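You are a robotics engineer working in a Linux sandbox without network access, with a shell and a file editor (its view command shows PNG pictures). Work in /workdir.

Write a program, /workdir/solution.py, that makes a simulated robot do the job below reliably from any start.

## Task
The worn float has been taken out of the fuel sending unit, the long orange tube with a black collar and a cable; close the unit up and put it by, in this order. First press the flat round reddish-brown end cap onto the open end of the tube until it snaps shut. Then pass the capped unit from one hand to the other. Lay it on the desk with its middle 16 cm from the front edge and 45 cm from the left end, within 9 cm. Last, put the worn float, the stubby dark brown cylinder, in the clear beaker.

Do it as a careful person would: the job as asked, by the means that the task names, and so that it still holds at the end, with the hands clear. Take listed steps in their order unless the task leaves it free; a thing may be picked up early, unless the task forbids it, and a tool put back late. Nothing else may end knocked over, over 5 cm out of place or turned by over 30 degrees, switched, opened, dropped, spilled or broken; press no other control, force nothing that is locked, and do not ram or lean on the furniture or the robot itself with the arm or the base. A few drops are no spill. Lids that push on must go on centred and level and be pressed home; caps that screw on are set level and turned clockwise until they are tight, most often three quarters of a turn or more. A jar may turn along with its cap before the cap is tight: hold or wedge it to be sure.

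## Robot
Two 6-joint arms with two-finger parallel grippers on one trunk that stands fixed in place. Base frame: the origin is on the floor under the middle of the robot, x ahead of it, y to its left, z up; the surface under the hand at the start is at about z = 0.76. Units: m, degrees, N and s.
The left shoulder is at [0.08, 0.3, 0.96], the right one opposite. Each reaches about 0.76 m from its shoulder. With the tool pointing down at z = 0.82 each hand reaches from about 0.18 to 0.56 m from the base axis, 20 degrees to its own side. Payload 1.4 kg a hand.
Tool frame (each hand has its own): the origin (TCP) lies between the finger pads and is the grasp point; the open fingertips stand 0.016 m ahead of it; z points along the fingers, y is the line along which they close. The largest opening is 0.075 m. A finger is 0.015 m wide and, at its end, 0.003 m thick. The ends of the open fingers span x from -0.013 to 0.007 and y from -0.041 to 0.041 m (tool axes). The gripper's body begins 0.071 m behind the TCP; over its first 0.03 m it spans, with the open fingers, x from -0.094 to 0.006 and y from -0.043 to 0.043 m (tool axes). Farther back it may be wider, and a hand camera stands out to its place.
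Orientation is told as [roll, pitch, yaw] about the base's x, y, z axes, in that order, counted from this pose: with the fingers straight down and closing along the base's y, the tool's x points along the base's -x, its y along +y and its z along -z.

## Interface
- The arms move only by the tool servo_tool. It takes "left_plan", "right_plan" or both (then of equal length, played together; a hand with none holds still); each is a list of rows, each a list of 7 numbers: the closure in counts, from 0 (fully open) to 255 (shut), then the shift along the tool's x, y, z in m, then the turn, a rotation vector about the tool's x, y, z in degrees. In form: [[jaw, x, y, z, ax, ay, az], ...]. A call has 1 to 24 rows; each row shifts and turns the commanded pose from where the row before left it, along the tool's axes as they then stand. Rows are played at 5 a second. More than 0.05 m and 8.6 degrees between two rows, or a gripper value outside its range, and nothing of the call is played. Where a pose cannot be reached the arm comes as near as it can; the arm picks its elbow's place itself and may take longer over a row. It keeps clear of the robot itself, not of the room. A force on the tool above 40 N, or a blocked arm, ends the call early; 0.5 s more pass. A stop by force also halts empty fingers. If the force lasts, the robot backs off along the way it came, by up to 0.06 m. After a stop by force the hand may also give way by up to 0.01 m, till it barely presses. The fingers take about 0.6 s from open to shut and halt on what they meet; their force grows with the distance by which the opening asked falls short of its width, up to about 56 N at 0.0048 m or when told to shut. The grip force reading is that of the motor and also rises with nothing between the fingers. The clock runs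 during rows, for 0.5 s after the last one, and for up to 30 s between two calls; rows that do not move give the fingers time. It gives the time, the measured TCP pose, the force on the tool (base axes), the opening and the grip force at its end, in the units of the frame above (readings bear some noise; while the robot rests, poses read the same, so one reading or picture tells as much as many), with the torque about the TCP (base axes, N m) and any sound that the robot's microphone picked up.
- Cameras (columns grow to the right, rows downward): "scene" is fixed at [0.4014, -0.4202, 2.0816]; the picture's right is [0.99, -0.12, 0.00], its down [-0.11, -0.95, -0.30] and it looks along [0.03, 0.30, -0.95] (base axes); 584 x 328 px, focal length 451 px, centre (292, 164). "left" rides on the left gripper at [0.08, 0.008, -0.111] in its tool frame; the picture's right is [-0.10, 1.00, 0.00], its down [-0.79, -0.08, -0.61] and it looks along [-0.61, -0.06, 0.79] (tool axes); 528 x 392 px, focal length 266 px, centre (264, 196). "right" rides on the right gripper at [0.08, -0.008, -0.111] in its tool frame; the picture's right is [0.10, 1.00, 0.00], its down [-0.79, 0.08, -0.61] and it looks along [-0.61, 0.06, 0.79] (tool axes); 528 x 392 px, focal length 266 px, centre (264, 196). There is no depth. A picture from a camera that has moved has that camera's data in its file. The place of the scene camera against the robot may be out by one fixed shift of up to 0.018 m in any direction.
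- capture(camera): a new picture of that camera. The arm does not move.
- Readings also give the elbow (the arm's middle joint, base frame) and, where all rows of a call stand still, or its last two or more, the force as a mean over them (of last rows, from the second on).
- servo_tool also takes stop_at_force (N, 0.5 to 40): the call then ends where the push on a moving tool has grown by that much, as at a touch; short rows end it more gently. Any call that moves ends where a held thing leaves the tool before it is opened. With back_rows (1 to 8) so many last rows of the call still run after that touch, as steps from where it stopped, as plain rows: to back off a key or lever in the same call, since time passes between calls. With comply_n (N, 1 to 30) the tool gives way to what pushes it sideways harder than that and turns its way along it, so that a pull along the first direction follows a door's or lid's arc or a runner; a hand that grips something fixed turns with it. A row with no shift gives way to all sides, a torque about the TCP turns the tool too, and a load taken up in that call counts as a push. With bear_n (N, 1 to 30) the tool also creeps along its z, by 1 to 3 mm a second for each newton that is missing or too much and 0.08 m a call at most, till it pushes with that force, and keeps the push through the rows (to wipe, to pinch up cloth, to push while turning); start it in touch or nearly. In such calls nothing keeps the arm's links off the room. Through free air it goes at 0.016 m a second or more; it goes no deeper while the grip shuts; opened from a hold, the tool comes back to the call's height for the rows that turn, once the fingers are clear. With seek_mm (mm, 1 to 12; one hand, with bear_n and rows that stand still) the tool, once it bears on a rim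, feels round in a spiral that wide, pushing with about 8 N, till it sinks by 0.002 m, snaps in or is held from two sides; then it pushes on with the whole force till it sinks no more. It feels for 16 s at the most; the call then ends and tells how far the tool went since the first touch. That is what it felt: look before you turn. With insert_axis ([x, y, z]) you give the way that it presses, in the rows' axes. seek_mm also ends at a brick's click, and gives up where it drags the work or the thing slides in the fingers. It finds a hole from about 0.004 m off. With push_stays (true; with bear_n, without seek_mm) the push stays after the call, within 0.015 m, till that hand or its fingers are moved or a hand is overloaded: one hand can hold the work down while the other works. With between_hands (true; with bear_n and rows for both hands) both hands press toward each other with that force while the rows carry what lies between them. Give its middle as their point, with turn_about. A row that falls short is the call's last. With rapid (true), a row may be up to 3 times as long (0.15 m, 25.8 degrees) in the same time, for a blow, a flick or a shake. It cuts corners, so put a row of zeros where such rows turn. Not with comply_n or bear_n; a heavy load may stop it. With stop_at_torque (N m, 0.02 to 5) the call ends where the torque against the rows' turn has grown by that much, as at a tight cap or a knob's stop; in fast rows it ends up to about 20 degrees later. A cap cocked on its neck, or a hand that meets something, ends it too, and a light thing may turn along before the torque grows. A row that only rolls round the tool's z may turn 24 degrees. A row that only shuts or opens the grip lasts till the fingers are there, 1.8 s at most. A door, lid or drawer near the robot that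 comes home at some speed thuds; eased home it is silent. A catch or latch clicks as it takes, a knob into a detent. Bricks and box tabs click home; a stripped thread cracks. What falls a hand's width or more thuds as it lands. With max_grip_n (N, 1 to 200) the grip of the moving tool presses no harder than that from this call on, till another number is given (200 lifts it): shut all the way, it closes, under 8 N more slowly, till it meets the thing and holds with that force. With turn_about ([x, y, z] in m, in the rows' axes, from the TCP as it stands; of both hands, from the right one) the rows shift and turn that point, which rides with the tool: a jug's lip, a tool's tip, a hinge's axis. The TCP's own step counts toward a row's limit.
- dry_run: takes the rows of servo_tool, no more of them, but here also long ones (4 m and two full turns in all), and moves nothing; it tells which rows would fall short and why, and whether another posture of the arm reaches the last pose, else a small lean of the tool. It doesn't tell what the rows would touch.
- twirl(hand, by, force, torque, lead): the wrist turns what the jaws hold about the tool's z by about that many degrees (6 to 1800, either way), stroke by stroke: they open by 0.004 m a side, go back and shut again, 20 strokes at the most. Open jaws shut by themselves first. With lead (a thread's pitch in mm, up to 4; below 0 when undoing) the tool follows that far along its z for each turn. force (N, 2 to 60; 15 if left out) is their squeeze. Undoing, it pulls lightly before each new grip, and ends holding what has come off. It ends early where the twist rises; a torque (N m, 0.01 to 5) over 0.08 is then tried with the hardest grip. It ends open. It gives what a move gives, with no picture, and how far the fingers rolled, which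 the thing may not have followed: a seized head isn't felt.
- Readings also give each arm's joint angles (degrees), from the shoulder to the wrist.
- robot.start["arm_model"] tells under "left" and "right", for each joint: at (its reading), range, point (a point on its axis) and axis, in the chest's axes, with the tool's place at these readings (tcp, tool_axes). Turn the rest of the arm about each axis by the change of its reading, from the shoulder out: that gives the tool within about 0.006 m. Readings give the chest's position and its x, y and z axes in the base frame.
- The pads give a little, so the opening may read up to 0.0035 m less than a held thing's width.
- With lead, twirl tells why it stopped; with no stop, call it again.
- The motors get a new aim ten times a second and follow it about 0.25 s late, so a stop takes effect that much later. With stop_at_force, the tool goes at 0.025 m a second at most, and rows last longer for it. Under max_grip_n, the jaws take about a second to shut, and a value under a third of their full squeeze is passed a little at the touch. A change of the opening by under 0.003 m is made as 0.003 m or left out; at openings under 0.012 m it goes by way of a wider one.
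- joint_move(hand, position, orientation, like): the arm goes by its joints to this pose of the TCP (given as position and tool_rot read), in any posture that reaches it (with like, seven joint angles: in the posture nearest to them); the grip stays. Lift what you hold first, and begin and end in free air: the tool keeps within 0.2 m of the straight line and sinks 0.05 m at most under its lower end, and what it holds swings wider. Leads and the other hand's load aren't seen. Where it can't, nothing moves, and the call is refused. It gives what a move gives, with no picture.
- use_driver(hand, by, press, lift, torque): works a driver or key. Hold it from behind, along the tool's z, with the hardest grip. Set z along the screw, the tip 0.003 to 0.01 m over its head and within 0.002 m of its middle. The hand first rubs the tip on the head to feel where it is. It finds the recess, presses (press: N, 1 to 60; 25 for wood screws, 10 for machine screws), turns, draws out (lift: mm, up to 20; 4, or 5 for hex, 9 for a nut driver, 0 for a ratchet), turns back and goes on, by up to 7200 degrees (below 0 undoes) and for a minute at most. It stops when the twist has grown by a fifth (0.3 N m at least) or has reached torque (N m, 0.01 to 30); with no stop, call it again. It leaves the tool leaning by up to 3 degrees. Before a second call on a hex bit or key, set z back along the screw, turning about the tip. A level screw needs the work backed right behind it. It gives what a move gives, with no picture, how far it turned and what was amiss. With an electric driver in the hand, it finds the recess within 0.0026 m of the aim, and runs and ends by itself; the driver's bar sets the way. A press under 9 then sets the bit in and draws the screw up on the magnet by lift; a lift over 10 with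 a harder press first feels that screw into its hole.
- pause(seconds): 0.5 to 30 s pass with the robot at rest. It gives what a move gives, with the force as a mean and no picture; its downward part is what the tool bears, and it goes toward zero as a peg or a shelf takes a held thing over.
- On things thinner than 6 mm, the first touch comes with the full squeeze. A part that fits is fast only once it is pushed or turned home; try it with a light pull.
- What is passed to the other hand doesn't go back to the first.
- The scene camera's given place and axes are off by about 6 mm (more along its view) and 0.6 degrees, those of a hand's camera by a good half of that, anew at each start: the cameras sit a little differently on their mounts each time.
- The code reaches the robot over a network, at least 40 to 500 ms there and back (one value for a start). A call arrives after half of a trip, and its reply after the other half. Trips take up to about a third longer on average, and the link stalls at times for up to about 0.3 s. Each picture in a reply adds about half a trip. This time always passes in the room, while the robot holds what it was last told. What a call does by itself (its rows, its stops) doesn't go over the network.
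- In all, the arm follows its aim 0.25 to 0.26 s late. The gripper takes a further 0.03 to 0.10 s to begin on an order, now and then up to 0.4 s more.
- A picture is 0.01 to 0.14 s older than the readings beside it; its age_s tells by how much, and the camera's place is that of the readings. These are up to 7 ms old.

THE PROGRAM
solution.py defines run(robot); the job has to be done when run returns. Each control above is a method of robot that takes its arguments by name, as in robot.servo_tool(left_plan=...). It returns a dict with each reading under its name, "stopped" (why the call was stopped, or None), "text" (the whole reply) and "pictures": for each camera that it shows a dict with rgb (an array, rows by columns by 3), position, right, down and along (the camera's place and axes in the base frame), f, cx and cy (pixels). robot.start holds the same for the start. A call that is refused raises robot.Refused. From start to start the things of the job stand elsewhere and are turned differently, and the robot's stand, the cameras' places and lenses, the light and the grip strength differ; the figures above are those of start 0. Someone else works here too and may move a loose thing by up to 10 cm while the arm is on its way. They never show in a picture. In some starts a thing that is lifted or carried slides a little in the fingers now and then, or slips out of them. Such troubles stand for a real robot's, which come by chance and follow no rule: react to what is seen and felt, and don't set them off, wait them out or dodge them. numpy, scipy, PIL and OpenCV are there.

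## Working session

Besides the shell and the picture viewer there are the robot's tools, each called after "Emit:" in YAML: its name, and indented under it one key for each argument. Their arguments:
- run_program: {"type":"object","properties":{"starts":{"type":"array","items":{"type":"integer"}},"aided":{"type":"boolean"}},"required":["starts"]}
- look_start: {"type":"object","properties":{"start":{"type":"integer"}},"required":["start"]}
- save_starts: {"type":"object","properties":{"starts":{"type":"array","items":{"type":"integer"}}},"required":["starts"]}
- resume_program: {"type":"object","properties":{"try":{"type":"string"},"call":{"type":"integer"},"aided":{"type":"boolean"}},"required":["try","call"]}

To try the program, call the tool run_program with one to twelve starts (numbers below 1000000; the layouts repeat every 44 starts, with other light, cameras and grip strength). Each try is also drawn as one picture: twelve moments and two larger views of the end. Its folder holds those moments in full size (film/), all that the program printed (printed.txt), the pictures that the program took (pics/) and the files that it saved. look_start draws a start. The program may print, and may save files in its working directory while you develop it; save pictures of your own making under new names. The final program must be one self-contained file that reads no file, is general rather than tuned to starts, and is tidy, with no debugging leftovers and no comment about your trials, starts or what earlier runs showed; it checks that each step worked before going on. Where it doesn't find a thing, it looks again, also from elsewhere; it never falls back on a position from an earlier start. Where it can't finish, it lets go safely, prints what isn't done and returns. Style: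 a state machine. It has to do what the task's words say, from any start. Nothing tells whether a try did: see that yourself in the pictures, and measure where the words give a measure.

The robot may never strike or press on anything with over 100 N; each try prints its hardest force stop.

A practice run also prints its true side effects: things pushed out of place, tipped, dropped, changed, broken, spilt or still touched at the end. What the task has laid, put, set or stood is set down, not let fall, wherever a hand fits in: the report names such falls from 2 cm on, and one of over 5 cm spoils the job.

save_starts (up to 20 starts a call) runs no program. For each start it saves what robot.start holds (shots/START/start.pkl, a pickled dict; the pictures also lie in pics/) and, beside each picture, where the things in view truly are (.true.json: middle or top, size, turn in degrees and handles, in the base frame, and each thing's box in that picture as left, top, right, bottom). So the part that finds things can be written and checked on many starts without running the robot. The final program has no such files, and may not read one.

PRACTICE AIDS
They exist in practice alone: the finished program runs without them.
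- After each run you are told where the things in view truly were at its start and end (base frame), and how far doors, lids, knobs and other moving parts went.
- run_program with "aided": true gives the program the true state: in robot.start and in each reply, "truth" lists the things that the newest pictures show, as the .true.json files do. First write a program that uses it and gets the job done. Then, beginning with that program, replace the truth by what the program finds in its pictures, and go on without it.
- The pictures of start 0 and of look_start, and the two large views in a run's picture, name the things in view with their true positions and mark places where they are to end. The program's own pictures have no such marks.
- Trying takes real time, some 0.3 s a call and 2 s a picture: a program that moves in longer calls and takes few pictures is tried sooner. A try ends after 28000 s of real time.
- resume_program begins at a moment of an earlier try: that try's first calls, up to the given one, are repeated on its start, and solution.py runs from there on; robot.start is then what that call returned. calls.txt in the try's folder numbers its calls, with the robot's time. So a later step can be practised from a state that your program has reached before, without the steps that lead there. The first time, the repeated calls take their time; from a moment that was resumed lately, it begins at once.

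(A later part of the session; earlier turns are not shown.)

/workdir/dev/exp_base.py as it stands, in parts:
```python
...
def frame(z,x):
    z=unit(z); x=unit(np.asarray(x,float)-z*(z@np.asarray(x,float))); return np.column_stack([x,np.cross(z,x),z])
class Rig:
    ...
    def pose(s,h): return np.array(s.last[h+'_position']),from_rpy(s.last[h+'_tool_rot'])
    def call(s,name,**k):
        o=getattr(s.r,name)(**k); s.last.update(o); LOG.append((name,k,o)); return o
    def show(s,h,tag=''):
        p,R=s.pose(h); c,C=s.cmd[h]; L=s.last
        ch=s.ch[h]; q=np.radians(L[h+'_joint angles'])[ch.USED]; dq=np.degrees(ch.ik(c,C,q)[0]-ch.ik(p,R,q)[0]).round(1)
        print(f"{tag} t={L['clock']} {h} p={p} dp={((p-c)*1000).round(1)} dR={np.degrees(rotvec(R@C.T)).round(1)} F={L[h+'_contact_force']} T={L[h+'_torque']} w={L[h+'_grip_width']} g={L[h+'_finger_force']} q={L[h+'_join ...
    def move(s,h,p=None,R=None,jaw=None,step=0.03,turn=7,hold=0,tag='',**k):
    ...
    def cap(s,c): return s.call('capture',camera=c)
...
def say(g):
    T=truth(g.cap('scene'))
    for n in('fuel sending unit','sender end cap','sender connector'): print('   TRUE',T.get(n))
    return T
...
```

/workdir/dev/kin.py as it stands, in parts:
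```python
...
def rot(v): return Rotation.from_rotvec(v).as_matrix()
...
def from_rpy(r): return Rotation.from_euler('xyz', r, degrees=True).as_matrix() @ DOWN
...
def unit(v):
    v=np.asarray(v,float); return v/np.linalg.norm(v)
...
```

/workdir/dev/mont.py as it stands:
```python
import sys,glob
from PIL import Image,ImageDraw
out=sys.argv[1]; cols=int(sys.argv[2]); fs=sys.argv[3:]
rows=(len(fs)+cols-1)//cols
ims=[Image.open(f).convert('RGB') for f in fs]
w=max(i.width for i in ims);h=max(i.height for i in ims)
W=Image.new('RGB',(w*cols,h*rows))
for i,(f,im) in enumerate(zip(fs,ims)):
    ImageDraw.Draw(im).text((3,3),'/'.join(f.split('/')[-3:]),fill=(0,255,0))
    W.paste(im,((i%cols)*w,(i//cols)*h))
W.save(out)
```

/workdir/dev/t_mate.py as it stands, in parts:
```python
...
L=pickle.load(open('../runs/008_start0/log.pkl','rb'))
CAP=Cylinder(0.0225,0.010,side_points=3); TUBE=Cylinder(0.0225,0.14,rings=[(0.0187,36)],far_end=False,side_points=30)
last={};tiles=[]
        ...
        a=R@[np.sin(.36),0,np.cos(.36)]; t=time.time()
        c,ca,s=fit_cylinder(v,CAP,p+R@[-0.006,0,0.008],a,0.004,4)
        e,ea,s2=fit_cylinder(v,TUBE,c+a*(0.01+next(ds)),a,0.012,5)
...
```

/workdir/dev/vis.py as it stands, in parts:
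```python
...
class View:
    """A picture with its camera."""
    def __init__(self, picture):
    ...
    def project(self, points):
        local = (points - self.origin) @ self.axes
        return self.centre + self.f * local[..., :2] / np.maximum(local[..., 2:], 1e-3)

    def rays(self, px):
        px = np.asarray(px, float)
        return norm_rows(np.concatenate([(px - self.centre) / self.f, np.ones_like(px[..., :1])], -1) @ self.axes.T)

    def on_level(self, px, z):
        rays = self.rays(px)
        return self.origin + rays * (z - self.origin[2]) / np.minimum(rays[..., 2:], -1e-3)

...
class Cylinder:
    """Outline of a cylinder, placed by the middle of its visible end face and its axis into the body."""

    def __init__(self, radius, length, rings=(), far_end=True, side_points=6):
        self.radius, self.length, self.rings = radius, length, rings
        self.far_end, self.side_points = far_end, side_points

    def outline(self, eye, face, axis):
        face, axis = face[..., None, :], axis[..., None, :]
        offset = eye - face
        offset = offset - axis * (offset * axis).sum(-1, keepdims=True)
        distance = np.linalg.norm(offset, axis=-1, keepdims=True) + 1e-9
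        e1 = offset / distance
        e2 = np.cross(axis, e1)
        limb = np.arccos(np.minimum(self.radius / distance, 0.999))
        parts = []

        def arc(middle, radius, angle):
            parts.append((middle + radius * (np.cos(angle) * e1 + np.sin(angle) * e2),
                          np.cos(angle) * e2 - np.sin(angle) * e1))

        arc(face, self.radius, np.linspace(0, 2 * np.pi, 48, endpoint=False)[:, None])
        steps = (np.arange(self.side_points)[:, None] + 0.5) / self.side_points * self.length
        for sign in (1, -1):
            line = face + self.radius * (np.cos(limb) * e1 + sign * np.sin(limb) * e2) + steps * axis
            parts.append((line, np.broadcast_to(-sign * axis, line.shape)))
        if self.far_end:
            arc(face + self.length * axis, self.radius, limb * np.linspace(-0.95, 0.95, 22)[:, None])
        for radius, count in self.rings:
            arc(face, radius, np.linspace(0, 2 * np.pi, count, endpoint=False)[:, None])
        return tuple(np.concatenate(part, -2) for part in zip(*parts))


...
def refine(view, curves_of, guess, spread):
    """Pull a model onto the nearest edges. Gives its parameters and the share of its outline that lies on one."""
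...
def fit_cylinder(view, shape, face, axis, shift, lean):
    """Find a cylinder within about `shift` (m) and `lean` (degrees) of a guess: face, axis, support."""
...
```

View /workdir/v/m.png

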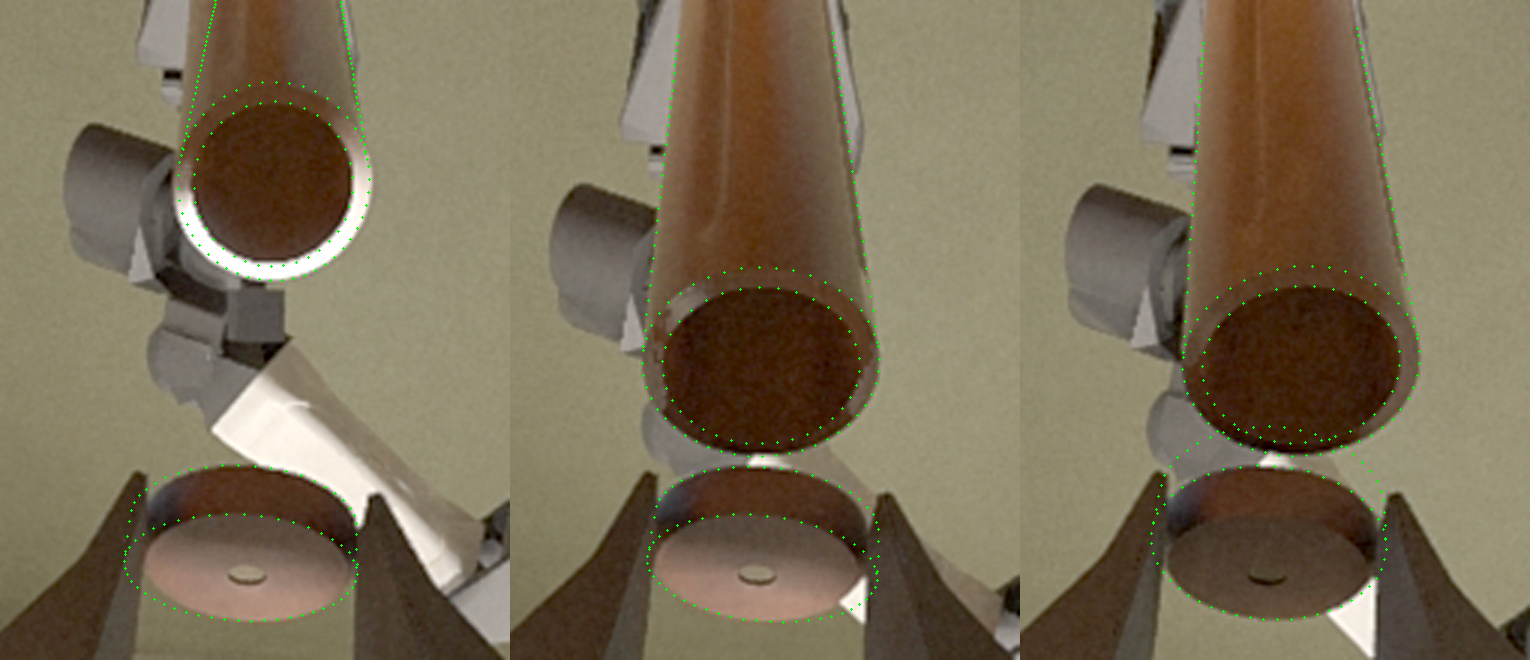

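```bash
cd /workdir/dev; sed -i 's/CAP=Cylinder(0.0225,0.010,side_points=3); TUBE=Cylinder(0.0225,0.14,rings=\[(0.0187,36)\]/CAP=Cylinder(0.020,0.010,side_points=3); TUBE=Cylinder(0.020,0.14,rings=[(0.0167,36)]/; s/\[-0.006,0,0.008\],a,0.004,4/[-0.008,0,0.010],a,0.002,3/' t_mate.py; python3 t_mate.py
```

```text
cap [-10.    0.2   9.6] [23.4  1.1] 0.75 tube [41.7 -0.4 94.7] [12.   1.9] 0.53 world [366.6  88.7 962.4] [ 82.3 -11.7] d [  52.  245. -103.] [ 38.9 265.3 -88. ] 0.3
cap [-9.  -0.2  8.8] [24.2  2.1] 0.76 tube [27.6 -1.  72.8] [18.2 -0.3] 0.59 world [366.6  94.  967. ] [ 80.2 -17.9] d [ 48. 218. -94.] [ 41.5 238.2 -93.3] 0.3
cap [-10.   -0.1  10.2] [23.6  1. ] 0.75 tube [24.7 -2.4 39.4] [15.5 -1.7] 0.53 world [363.3  79.5 963.3] [ 78.9 -15.4] d [ 47. 199. -88.] [ 41.3 205.3 -83.4] 0.3
cap [-8.8 -0.   8.9] [24.4  1.6] 0.75 tube [26.3 -2.9 18.6] [17.5 -2.4] 0.9 world [363.5  67.  957.9] [ 78.1 -17.3] d [ 45. 190. -84.] [ 40.7 183.7 -90.1] 0.3
cap [-8.8 -0.3  9.2] [24.7  2.3] 0.78 tube [44.5  3.2 88.6] [6.  0.8] 0.67 world [371.3  58.9 992.5] [ 81.3 -17.2] d [  47.  220. -155.] [  34.3  244.1 -121.3] 0.3
cap [-9.  -0.6  9.4] [24.8  2. ] 0.78 tube [35.1  2.4 46.6] [14.6 -1.1] 0.73 world [368.9  46.  991.8] [ 79.7 -26.2] d [  43.  194. -137.] [  31.   192.9 -132.3] 0.3
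cap [-4.6 -0.4 10.1] [10.4 -0.4] 0.45 tube [29.4  2.3 26.7] [17.1 -3. ] 0.84 world [369.1  43.2 990.9] [ 77.6 -28.7] d [  41.  179. -126.] [  33.7  169.3 -126.7] 0.3
cap [-8.7 -0.3  8.7] [24.9  1.6] 0.72 tube [27.1  1.8 18.2] [17.3 -2.9] 0.87 world [369.5  44.4 990.5] [ 77.5 -28.7] d [  39.  170. -122.] [  33.5  162.5 -126. ] 0.3
```

View /workdir/v/m.png

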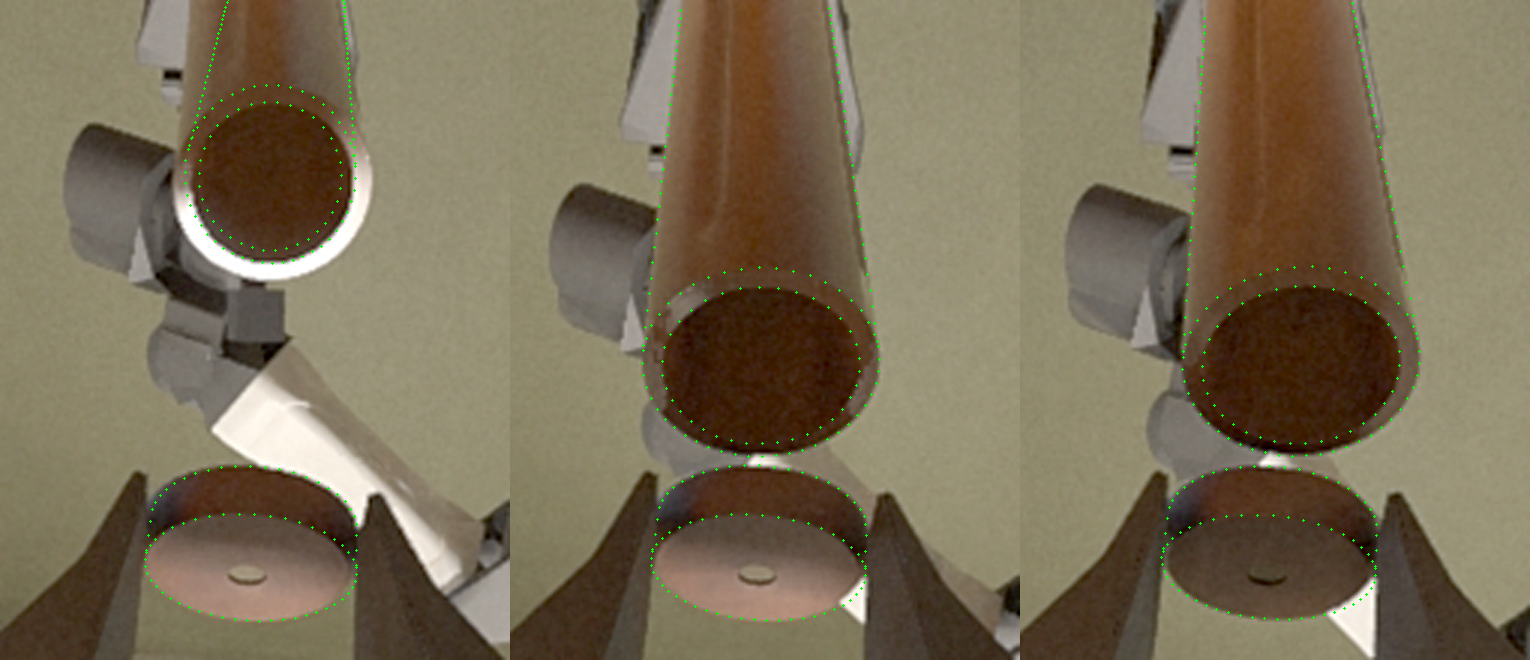

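```bash
cd /workdir/dev; cat > common.py <<'E'
import pickle,time,glob,json
np.set_printoptions(precision=1,suppress=True,linewidth=200)
def caps(run,cam=None):
    L=pickle.load(open(glob.glob(f'/workdir/runs/{run:03d}_*/log.pkl')[0],'rb')); last={}; out=[]
    for n,k,o in L:
        last.update(o)
        if n=='capture' and cam in(None,k['camera']): out.append((o['pictures'][k['camera']],dict(last)))
    return out
def draw(v,curves,box=(180,0,350,220),k=3,gamma=0.6):
    im=cv2.resize(((v.rgb[box[1]:box[3],box[0]:box[2],::-1]/255)**gamma*255).astype(np.uint8),None,fx=k,fy=k,interpolation=cv2.INTER_CUBIC)
    for P,col in zip(curves,[(0,255,0),(255,255,0),(255,0,255),(0,255,255),(255,255,255)]*9):
        for p in (v.project(np.array(P).reshape(-1,3))-box[:2])*k:
            if np.abs(p).max()<1e5: cv2.circle(im,(int(p[0]),int(p[1])),1,col,-1)
    return im
def sheet(tiles,cols,name='m'):
    h=max(t.shape[0] for t in tiles);w=max(t.shape[1] for t in tiles)
    W=np.zeros((h*((len(tiles)+cols-1)//cols),w*cols,3),np.uint8)
    for i,t in enumerate(tiles): W[i//cols*h:i//cols*h+t.shape[0],i%cols*w:i%cols*w+t.shape[1]]=t
    cv2.imwrite(f'/workdir/v/{name}.png',W)
E
cat > t_size.py <<'E'
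exec(open('kin.py').read()); exec(open('vis.py').read()); exec(open('common.py').read())
tiles=[]
C=caps(5,'right')[:3]+caps(6,'right')+caps(7,'right')[:2]
for (pic,L),px in zip(C,[(290,103),(299,151),(297,157),(262,160),(261,129),(270,179)]):
    v=View(pic); CAP=Cylinder(0.02,0.01,side_points=3)
    c,a,s=fit_cylinder(v,CAP,v.on_level(px,0.77),np.array([0,0,-1.]),0.004,3)
    print(c*1e3,np.degrees(a[:2]),round(s,2),'r for z=.77',20*(v.origin[2]-.77)/(v.origin[2]-c[2]),v.origin[2])
    tiles.append(draw(v,[CAP.outline(v.origin,c,a)[0]],(px[0]-50,px[1]-50,px[0]+50,px[1]+50)))
TUBE=Cylinder(0.0225,0.14,rings=[(0.0187,36)],far_end=False,side_points=30)
for (pic,L),px in zip(caps(5,'left'),[(249,120),(250,116),(252,144)]):
    v=View(pic); c,a,s=fit_cylinder(v,TUBE,v.on_level(px,0.783),unit([0.98,-0.19,0.05]),0.004,3)
    print(c*1e3,np.degrees([np.arctan2(a[1],a[0]),a[2]]),round(s,2),v.origin*1e3)
    tiles.append(draw(v,[TUBE.outline(v.origin,c,a)[0]],(px[0]-50,px[1]-50,px[0]+50,px[1]+130)))
for (pic,L),px,w in zip(caps(8,'right'),[(270,62),(267,87),(264,110),(264,118),(278,57),(275,89),(274,112),(273,122)],[65,72,76,78,62,72,76,78]):
    v=View(pic); r=v.rays(px); R=from_rpy(L['right_tool_rot'])
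    c,a,s=fit_cylinder(v,TUBE,v.origin+r/(r@v.axes[:,2])*0.045*v.f/w,R@unit([.3,-.04,.95]),0.002,2)
    print(c*1e3,np.degrees([np.arctan2(a[1],a[0]),a[2]]),round(s,2),v.origin*1e3)
sheet(tiles,6)
E
python3 t_size.py
```

```text
[461.2 -69.7 768.5] [-1.2  0.5] 0.82 r for z=.77 19.883966180731434 1.0288
[461.6 -71.3 774.1] [-0.3  2.9] 0.71 r for z=.77 20.543781928128052 0.9263
[448.6 -73.  768.5] [4.9 1.5] 0.63 r for z=.77 19.64200124792591 0.8498
[462.4 -71.7 775.5] [-1.3  3.6] 0.72 r for z=.77 20.80816372771937 0.9113
[462.7 -71.8 770. ] [-3.2  1.6] 0.75 r for z=.77 19.999349189010786 0.8815
[465.1 -71.6 767.6] [-2.4  1.4] 0.72 r for z=.77 19.400349141155065 0.8492
[320.5 219.5 773.9] [-9.5  1.4] 0.94 [245.4 238.5 973.5]
[323.7 220.  772.1] [-9.7  2. ] 0.93 [186.1 237.4 911.2]
[324.8 220.3 772.2] [-9.8  2.2] 0.98 [174.  237.4 869.3]
[365.   82.5 963.3] [ 78.2 -16.4] 0.89 [ 338.1 -115.6  922.7]
[365.   82.7 963.8] [ 78.3 -16.8] 0.95 [341.4 -88.3 913.4]
[365.7  83.  964.5] [ 78.2 -16.9] 0.9 [343.1 -69.1 907.3]
[365.7  83.  964.7] [ 78.2 -17. ] 0.88 [345.5 -60.8 903.5]
[371.8  74.  994. ] [ 79.7 -29.9] 0.56 [ 348.3 -142.8  995.9]
[370.6  60.2 993.2] [ 77.6 -28.4] 0.85 [ 352.3 -116.7  978.8]
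[370.9  61.  993.6] [ 77.6 -27.5] 0.85 [ 354.7 -101.8  968.4]
[371.2  61.4 993.8] [ 77.5 -27.5] 0.86 [356.2 -92.7 963.9]
```

View /workdir/v/m.png

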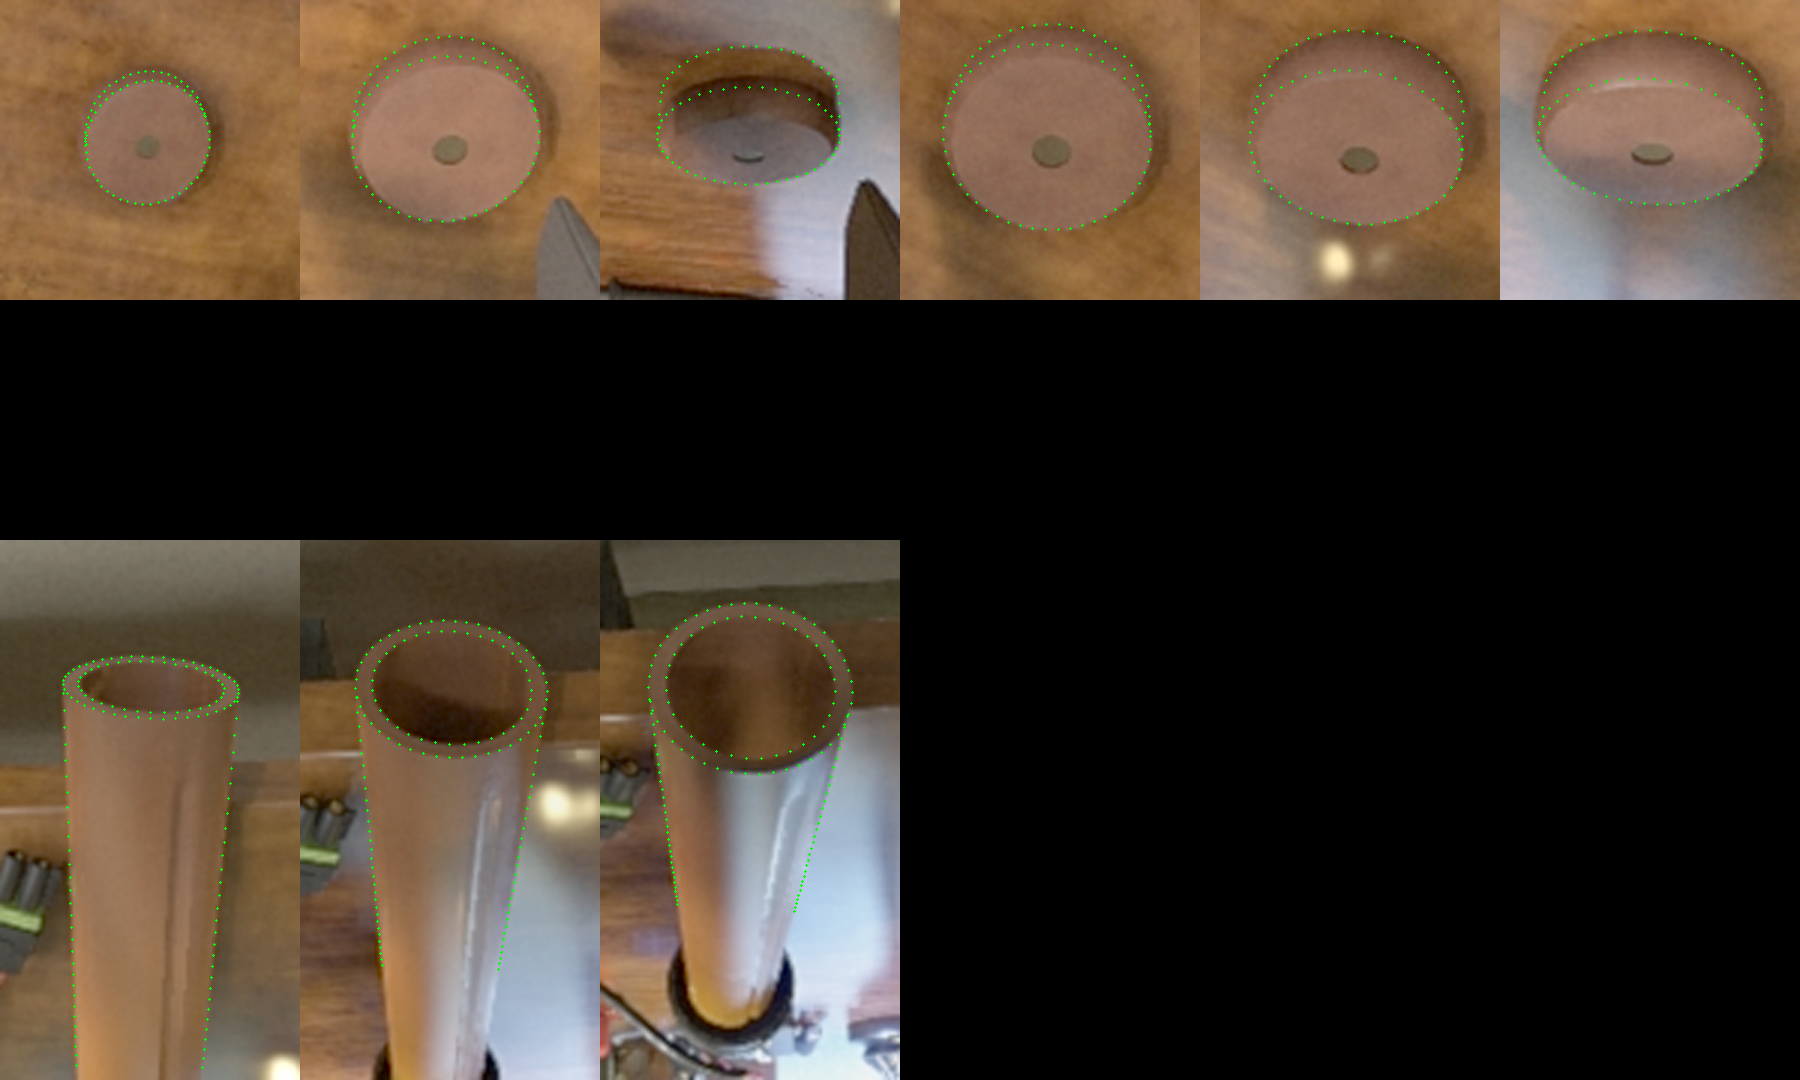

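```bash
cd /workdir/dev; python3 - <<'E'
s=open('vis.py').read()
s=s.replace('''    def __init__(self, radius, length, rings=(), far_end=True, side_points=6):
        self.radius, self.length, self.rings = radius, length, rings
''','''    def __init__(self, radius, length, flare=0.0, rings=(), far_end=True, side_points=6):
        self.radius, self.length, self.flare, self.rings = radius, length, flare, rings
''')
s=s.replace('''        offset = offset - axis * (offset * axis).sum(-1, keepdims=True)
''','''        depth = (offset * axis).sum(-1, keepdims=True)
        offset = offset - axis * depth
''')
s=s.replace("np.arccos(np.minimum(self.radius / distance, 0.999))","np.arccos(np.clip((self.radius + self.flare * depth) / distance, -0.999, 0.999))")
s=s.replace('''            line = face + self.radius * (np.cos(limb) * e1 + sign * np.sin(limb) * e2) + steps * axis
            parts.append((line, np.broadcast_to(-sign * axis, line.shape)))
''','''            outward = np.cos(limb) * e1 + sign * np.sin(limb) * e2
            line = face + self.radius * outward + steps * (axis + self.flare * outward)
            parts.append((line, np.broadcast_to(-sign * (axis + self.flare * outward), line.shape)))
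''')
s=s.replace("arc(face + self.length * axis, self.radius, limb * np.linspace(-0.95, 0.95, 22)[:, None])","arc(face + self.length * axis, self.radius + self.flare * self.length,\n                limb * np.linspace(-0.97, 0.97, 30)[:, None])")
s=s.replace('''        for radius, count in self.rings:
            arc(face, radius,''','''        for radius, height, count in self.rings:
            arc(face - height * axis, radius,''')
open('vis.py','w').write(s)
E
cat > t_size.py <<'E'
exec(open('kin.py').read()); exec(open('vis.py').read()); exec(open('common.py').read())
np.set_printoptions(precision=2)
tiles=[]
C=caps(5,'right')[:3]+caps(6,'right')+caps(7,'right')[:2]+caps(8,'right')[2:8]
def sized(v,c,a,mk,n,sp):
    e1=unit(np.cross(a,[1,0.3,0]));ac=np.array([e1,np.cross(a,e1)])
    def cur(p):
        if p.ndim==2:
            o=[cur(x) for x in p]; return np.array([x[0] for x in o]),np.array([x[1] for x in o])
        return mk(p[5:]).outline(v.origin,c+p[:3],unit(a+p[3:5]@ac))
    return refine(v,cur,np.zeros(5+n),[.004]*3+[.05]*2+sp)
for (pic,L),px in zip(C,[(290,103),(299,151),(297,157),(262,160),(261,129),(270,179)]+[(263,189)]*6):
    v=View(pic); mk=lambda d:Cylinder(0.02+d[0],0.01+d[1],(0.0023-d[0])/(0.01+d[1]),rings=[(0.0036+d[2],0.0005+d[3],12)],side_points=3); CAP=mk(np.zeros(4))
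    p=np.array(L['right_position']);R=from_rpy(L['right_tool_rot'])
    g=(v.on_level(px,0.77),np.array([0,0,-1.])) if px!=(263,189) else (p+R@[-.009,0,.009],R@unit([.38,0,.92]))
    c,a,s=fit_cylinder(v,CAP,*g,0.004,3)
    d,s2=sized(v,c,a,mk,4,[.001]*4)
    print(c*1e3,R.T@(c-p)*1e3,np.degrees(np.arcsin(R.T@a)[:2]),round(s,2),d[5:]*1e3,round(s2,2))
    tiles.append(draw(v,[CAP.outline(v.origin,c,a)[0]],(px[0]-50,px[1]-50,px[0]+50,px[1]+50)))
mk=lambda d:Cylinder(0.0223,0.14,rings=[(0.0185+d[0],0,36)],far_end=False,side_points=30);TUBE=mk([0])
for (pic,L),px in zip(caps(5,'left'),[(249,120),(250,116),(252,144)]):
    v=View(pic); c,a,s=fit_cylinder(v,TUBE,v.on_level(px,0.783),unit([0.98,-0.19,0.05]),0.004,3); print(sized(v,c,a,mk,1,[.001])[0]*1e3)
sheet(tiles,6)
E
python3 t_size.py
```

```text
[461.11 -69.76 768.91] [ -2.03  25.22 149.29] [ 1.96 -0.06] 0.97 [0.15 0.07 0.23 0.61] 0.96
[465.62 -68.72 768.21] [-2.72 23.68 49.27] [ 2.13 -0.99] 0.93 [ 0.17 -0.1   0.29  0.4 ] 0.92
[451.49 -72.25 767.95] [-5.19 21.55 48.47] [32.07  0.54] 0.61 [ 0.21 -0.32  0.7   0.69] 0.6
[465.81 -68.59 769.77] [-0.67 -1.14 29.43] [0.09 0.09] 0.9 [ 0.14 -0.23  0.31  0.34] 0.89
[467.01 -68.53 765.43] [14.02 -1.78 36.69] [21.79 -0.04] 0.89 [ 0.18 -0.    0.27  0.15] 0.9
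[463.9  -72.55 768.46] [2.17 2.24 6.29] [23.37  2.9 ] 0.59 [-0.36  0.01 -0.38  0.67] 0.65
[ 358.39   57.8  1003.35] [-15.4   -0.34  17.32] [21.81  1.36] 0.83 [ 0.31 -0.45  0.35  0.12] 0.9
[361.15  66.62 999.94] [-15.68   0.25  17.95] [21.99  1.66] 0.79 [ 0.43 -0.25  0.36  0.15] 0.89
[ 365.89   -5.45 1062.42] [-11.67  -1.43  11.88] [25.3   0.89] 0.49 [ 0.09 -0.64  0.36  0.3 ] 0.91
[ 369.61   28.14 1047.44] [-15.94  -0.28  18.3 ] [22.82  1.69] 0.74 [ 0.36 -0.26  0.35  0.34] 0.89
[ 371.9    42.55 1036.65] [-15.42   0.24  17.28] [23.21  1.36] 0.74 [ 0.3  -0.31  0.4   0.33] 0.9
[ 373.06   51.33 1032.25] [-15.28   0.13  17.22] [23.23  1.03] 0.74 [ 0.24 -0.34  0.53  0.2 ] 0.88
[ 0.02  0.    0.06 -2.75 -0.01 -0.28]
[ 0.17 -0.03 -0.16 -1.53 -0.05 -0.04]
[ 0.28 -0.03 -0.19  0.62  0.13  0.02]
```

View /workdir/v/m.png

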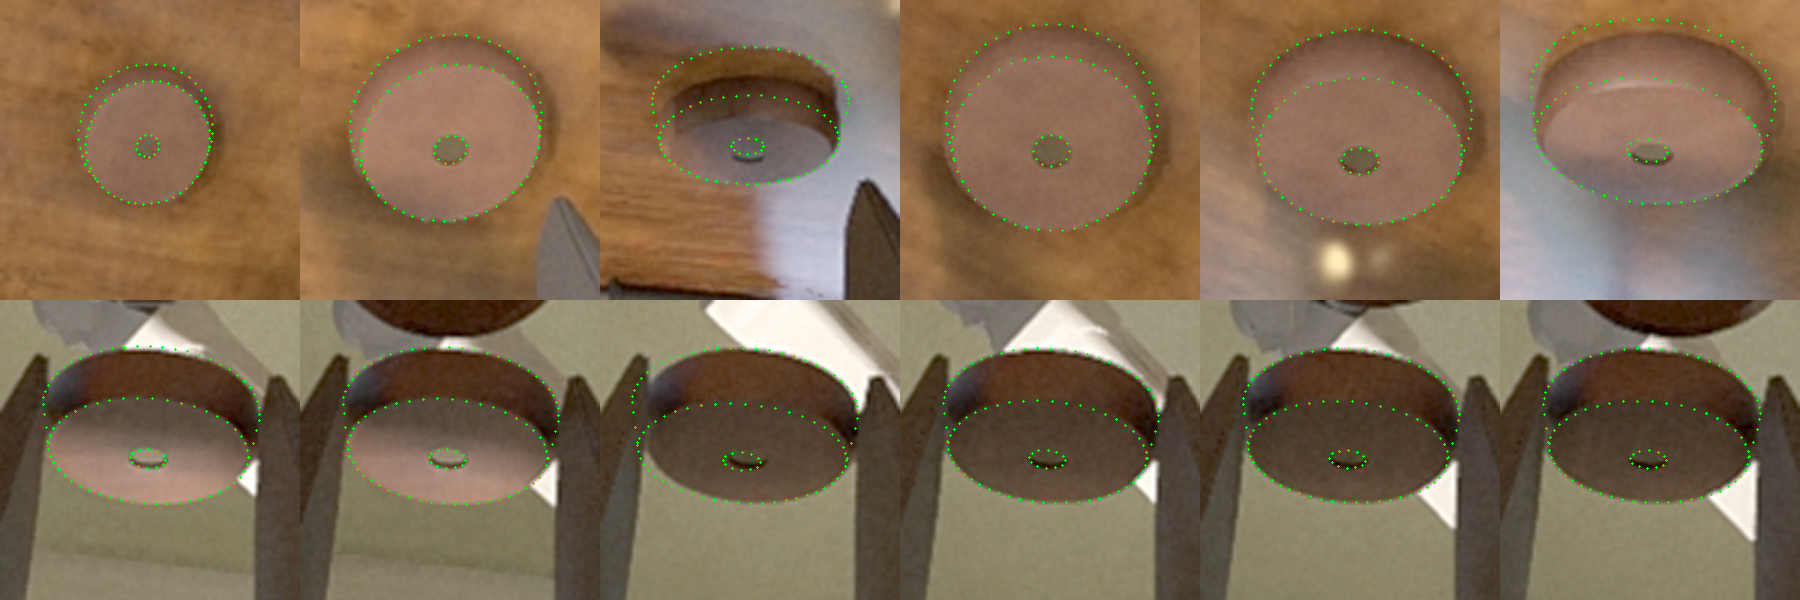

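```bash
cd /workdir; tail -3 runs/008_start0/calls.txt; cat > dev/e4.py <<'E'
CAP=Cylinder(0.0202,0.0098,0.21,rings=[(0.0039,0.0008,12)],side_points=3)
TUBE=Cylinder(0.0223,0.14,rings=[(0.0185,0,36)],far_end=False,side_points=30)
def turn_to(a,b):
    w=np.cross(a,b); return rot(unit(w)*np.arctan2(np.linalg.norm(w),a@b))
def main(robot):
    g=Rig(robot)
    ct,at=np.array([-.0153,0,.0172]),unit([.39,.02,.92]); e,ea=np.array([.371,.060,.9935]),unit([.19,.865,-.465])
    def look():
        nonlocal ct,at,e,ea
        v=View(g.cap('right')['pictures']['right']); p,R=g.pose('right')
        c,ca,s=fit_cylinder(v,CAP,p+R@ct,R@at,0.001,1); e,ea,s2=fit_cylinder(v,TUBE,e,ea,0.002,2)
        ct,at=R.T@(c-p),R.T@ca; F=frame(ca,R[:,0]); rim=c+ca*0.0098
        print('LOOK cap',(ct*1e3).round(1),np.degrees(np.arcsin(at[:2])).round(1),round(s,2),'off',(F.T@(e-rim)*1e3).round(1),np.degrees(F.T@ea)[:2].round(1),round(s2,2))
        return p,R,rim,ca
    for gap in(0.02,0.012,0.008,0.005,0.005,0.004):
        p,R,rim,ca=look(); Q=turn_to(ca,ea); d=e-ea*gap-Q@(rim-p)-p
        g.move('right',g.cmd['right'][0]+d,Q@g.cmd['right'][1],step=0.01,turn=3,hold=1)
    look(); say(g); g.show('left')
    for F in(6,15,25):
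        o=g.call('servo_tool',right_plan=[[255,0,0,0,0,0,0]]*12,bear_n=F,insert_axis=list(at)); g.show('right'); g.show('left'); look()
    say(g)
    g.move('right',jaw=0); g.cap('right'); say(g)
E
cat dev/kin.py dev/vis.py dev/exp_base.py dev/e4.py > solution.py
```

```text
68 70.7 s capture
69 71.6 s servo_tool
70 71.8 s capture
```

Emit:
resume_program:
  try: "runs/008_start0"
  call: 69
  aided: true

```text
start 0: the program ran to its end; ended at 98 s after 24 calls; force stops 0; side effects: sender/cap on the floor; sender is still touched; picture: runs/009_start0/film.png
truly, at the start (base frame, m): fuel sending unit middle [0.51, 0.187, 0.794], turned -166.0 degrees; desk front top [0.438, -0.315, 0.76], turned -97.0 degrees; old sender float middle [0.344, -0.159, 0.775], turned 79.0 degrees; lab beaker middle [0.477, -0.319, 0.807], turned -64.0 degrees; sender connector middle [0.409, 0.159, 0.767], turned 60.0 degrees; connector latch middle [0.391, 0.151, 0.767], turned to -0.0 degrees (shut 0.0, open 14.0); sender end cap middle [0.467, -0.067, 0.765], turned -97.0 degrees; sender cable middle [0.561, 0.098, 0.782]; fuse holder cap middle [0.682, -0.315, 0.821], turned -97.0 degrees; tester switch middle [0.686, -0.275, 0.814], turned to -10.0 degrees (shut -10.0, open 10.0); fuel gauge tester middle [0.716, -0.267, 0.795], turned -97.0 degrees; fuse dish middle [0.689, -0.41, 0.77], turned -97.0 degrees; smoked five amp fuse middle [0.686, -0.432, 0.767], turned -97.0 degrees; test probe middle [0.631, -0.074, 0.768], turned 101.0 degrees; test probe middle [0.656, -0.085, 0.768], turned 97.0 degrees; tester battery middle [0.764, -0.227, 0.796], turned -97.0 degrees
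truly, at the end (base frame, m): fuel sending unit middle [0.414, 0.23, 0.915], turned 77.0 degrees; desk front top [0.438, -0.315, 0.76], turned -97.0 degrees; old sender float middle [0.344, -0.159, 0.775], turned 79.0 degrees; lab beaker middle [0.477, -0.319, 0.807], turned -64.0 degrees; sender cable middle [0.498, 0.235, 0.809]; sender connector middle [0.445, 0.068, 0.812], turned 155.0 degrees; test probe middle [0.631, -0.074, 0.768], turned 101.0 degrees; test probe middle [0.656, -0.085, 0.768], turned 97.0 degrees
truly, parts that move: connector latch turns from 0 (shut) to 14 (open) degrees: -0 at the start, -0 to -0 on the way, -0 at the end; tester switch turns from -10 (shut) to 10 (open) degrees: -10 at the start, -10 to -10 on the way, -10 at the end; multimeter dial turns from 0 (shut) to 135 (open) degrees: 0 at the start, 0 to 0 on the way, 0 at the end; caliper slider slides from 0 (shut) to 150 (open) mm: 0 at the start, 0 to 0 on the way, 0 at the end
5] w=0.04 g=49.5 q=[33.8, 10.8, 0.0, 135.7, -48.3, 47.8, -6.9] dq=[-1.4 -3.2  1.8  2.3 -2.3 -0.4] []
 t=87.1 left p=[0.4153 0.2345 0.8995] dp=[ 5.5  7.6 -3.5] dR=[ 1.3 -1.4  0.6] F=[-4.4, 1.9, -4.2] T=[-0.41, 0.14, 0.03] w=0.0432 g=56.0 q=[-8.4, 30.4, 0.0, 95.1, 63.3, 60.9, 69.2] dq=[ 0.7 -0.   0.1  1.5 -1.1 -0. ] []
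LOOK cap [-15.   -0.2  16.9] [22.   1.2] 0.85 off [-6.4 -0.5 -5.9] [1.5 0.7] 0.57
 t=90.9 right p=[0.3835 0.0631 0.9708] dp=[ 19.5  37.2 -10.6] dR=[ 1.4 -2.3 -1.4] F=[-5.3, -11.4, 4.8] T=[0.02, -0.01, 0.07] w=0.04 g=48.5 q=[36.3, 16.8, 0.0, 131.7, -52.6, 50.7, -6.6] dq=[-3.9 -9.3  5.7  6.8 -5.3 -0.8] []
 t=90.9 left p=[0.4252 0.2541 0.889 ] dp=[ 15.4  27.2 -14. ] dR=[ 6.  -3.7  1.7] F=[-4.4, 5.9, -5.0] T=[-0.39, 0.1, 0.03] w=0.0432 g=55.3 q=[-9.8, 30.4, 0.0, 95.1, 60.1, 65.2, 69.5] dq=[ 2.1  0.   0.   4.7 -5.4 -0.4] []
LOOK cap [-15.    0.2  16.7] [21.8  1.4] 0.81 off [ -0.7  -1.1 -29.7] [1.1 1.8] 0.45
 t=94.7 right p=[0.3999 0.1106 1.0006] dp=[35.9 84.7 19.2] dR=[ 8.6 -9.1 -0.1] F=[-7.0, -16.4, 8.7] T=[0.19, 0.03, 0.31] w=0.0386 g=52.7 q=[39.9, 24.5, 0.0, 122.9, -62.4, 53.0, -4.8] dq=[ -7.5 -17.   14.6  16.4  -7.6  -2.4] []
 t=94.7 left p=[0.4362 0.2707 0.881 ] dp=[ 26.4  43.8 -22. ] dR=[ 9.3 -5.5  2.9] F=[0.1, 10.8, -6.9] T=[-0.25, 0.05, 0.0] w=0.0429 g=54.8 q=[-11.0, 31.1, 0.0, 94.4, 57.7, 68.0, 69.8] dq=[ 3.3 -0.6  0.7  7.2 -8.2 -0.7] []
LOOK cap [-16.5   0.3  15.4] [22.   1.2] 0.24 off [ 41.1   0.8 -72.7] [11.2  5.2] 0.29
   TRUE {'name': 'fuel sending unit', 'centre': [0.435, 0.276, 0.897], 'size': [0.077, 0.069, 0.383], 'yaw': 84.0, 'tilt': 49, 'foot_top_z': [0.74, 1.055]}
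   TRUE {'name': 'sender end cap', 'centre': [0.396, 0.129, 1.024], 'size': [0.045, 0.045, 0.01], 'yaw': -30.0, 'tilt': 52, 'foot_top_z': [0.999, 1.05]}
   TRUE {'name': 'sender connector', 'centre': [0.473, 0.131, 0.775], 'size': [0.022, 0.015, 0.07], 'yaw': 155.0, 'tilt': 81, 'foot_top_z': [0.762, 0.788]}
 t=96.9 right p=[0.386  0.1198 0.9424] dp=[ 22.   93.9 -39. ] dR=[ 1.2 -1.3  0.2] F=[-0.4, -0.3, 0.9] T=[0.05, 0.0, 0.04] w=0.0745 g=0.1 q=[42.2, 28.1, 0.0, 122.6, -54.6, 55.1, -5.4] dq=[ -9.9 -20.6  14.9   8.7  -9.6  -1.9] ['heard: thud, thud']
   TRUE {'name': 'fuel sending unit', 'centre': [0.414, 0.23, 0.915], 'size': [0.077, 0.069, 0.383], 'yaw': 77.0, 'tilt': 41, 'foot_top_z': [0.744, 1.086]}
   TRUE None
   TRUE {'name': 'sender connector', 'centre': [0.454, 0.065, 0.803], 'size': [0.022, 0.015, 0.07], 'yaw': 158.0, 'tilt': 88, 'foot_top_z': [0.794, 0.811]}
```

```bash
cd /workdir; R=$(ls -d runs/* | tail -1); cd $R; grep LOOK printed.txt| cut -c1-300 ;  python3 /workdir/dev/mont.py /workdir/v/m.png 3 $(ls pics/*right.png | tail -6)
```

```text
LOOK cap [-15.6   0.3  17.8] [22.8  1.2] 0.9 off [27.9  2.5 18.3] [-5.6 -4.2] 0.86
LOOK cap [-15.4  -0.1  18. ] [22.1  1.3] 0.86 off [ 7.8 -2.9 19.2] [ 1.  -0.3] 0.83
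LOOK cap [-15.3  -0.   17.8] [22.2  1.2] 0.84 off [-3. -1. 12.] [ 0.1 -0.5] 0.65
LOOK cap [-15.4  -0.   17.6] [22.4  1.2] 0.93 off [-4.8  2.7  9.1] [-0.5  0.7] 0.59
LOOK cap [-15.1   0.3  17.1] [22.7  1.3] 0.9 off [0.7 0.8 2.3] [-1.2  0.7] 0.57
LOOK cap [-15.   -0.1  17. ] [22.6  1.3] 0.9 off [5.7 0.5 7. ] [1.2 0. ] 0.72
LOOK cap [-15.   -0.1  16.8] [23.   1.4] 0.86 off [-0.3 -0.9  4.5] [-0.2 -0.6] 0.63
LOOK cap [-15.   -0.2  16.9] [22.   1.2] 0.85 off [-6.4 -0.5 -5.9] [1.5 0.7] 0.57
LOOK cap [-15.    0.2  16.7] [21.8  1.4] 0.81 off [ -0.7  -1.1 -29.7] [1.1 1.8] 0.45
LOOK cap [-16.5   0.3  15.4] [22.   1.2] 0.24 off [ 41.1   0.8 -72.7] [11.2  5.2] 0.29
```

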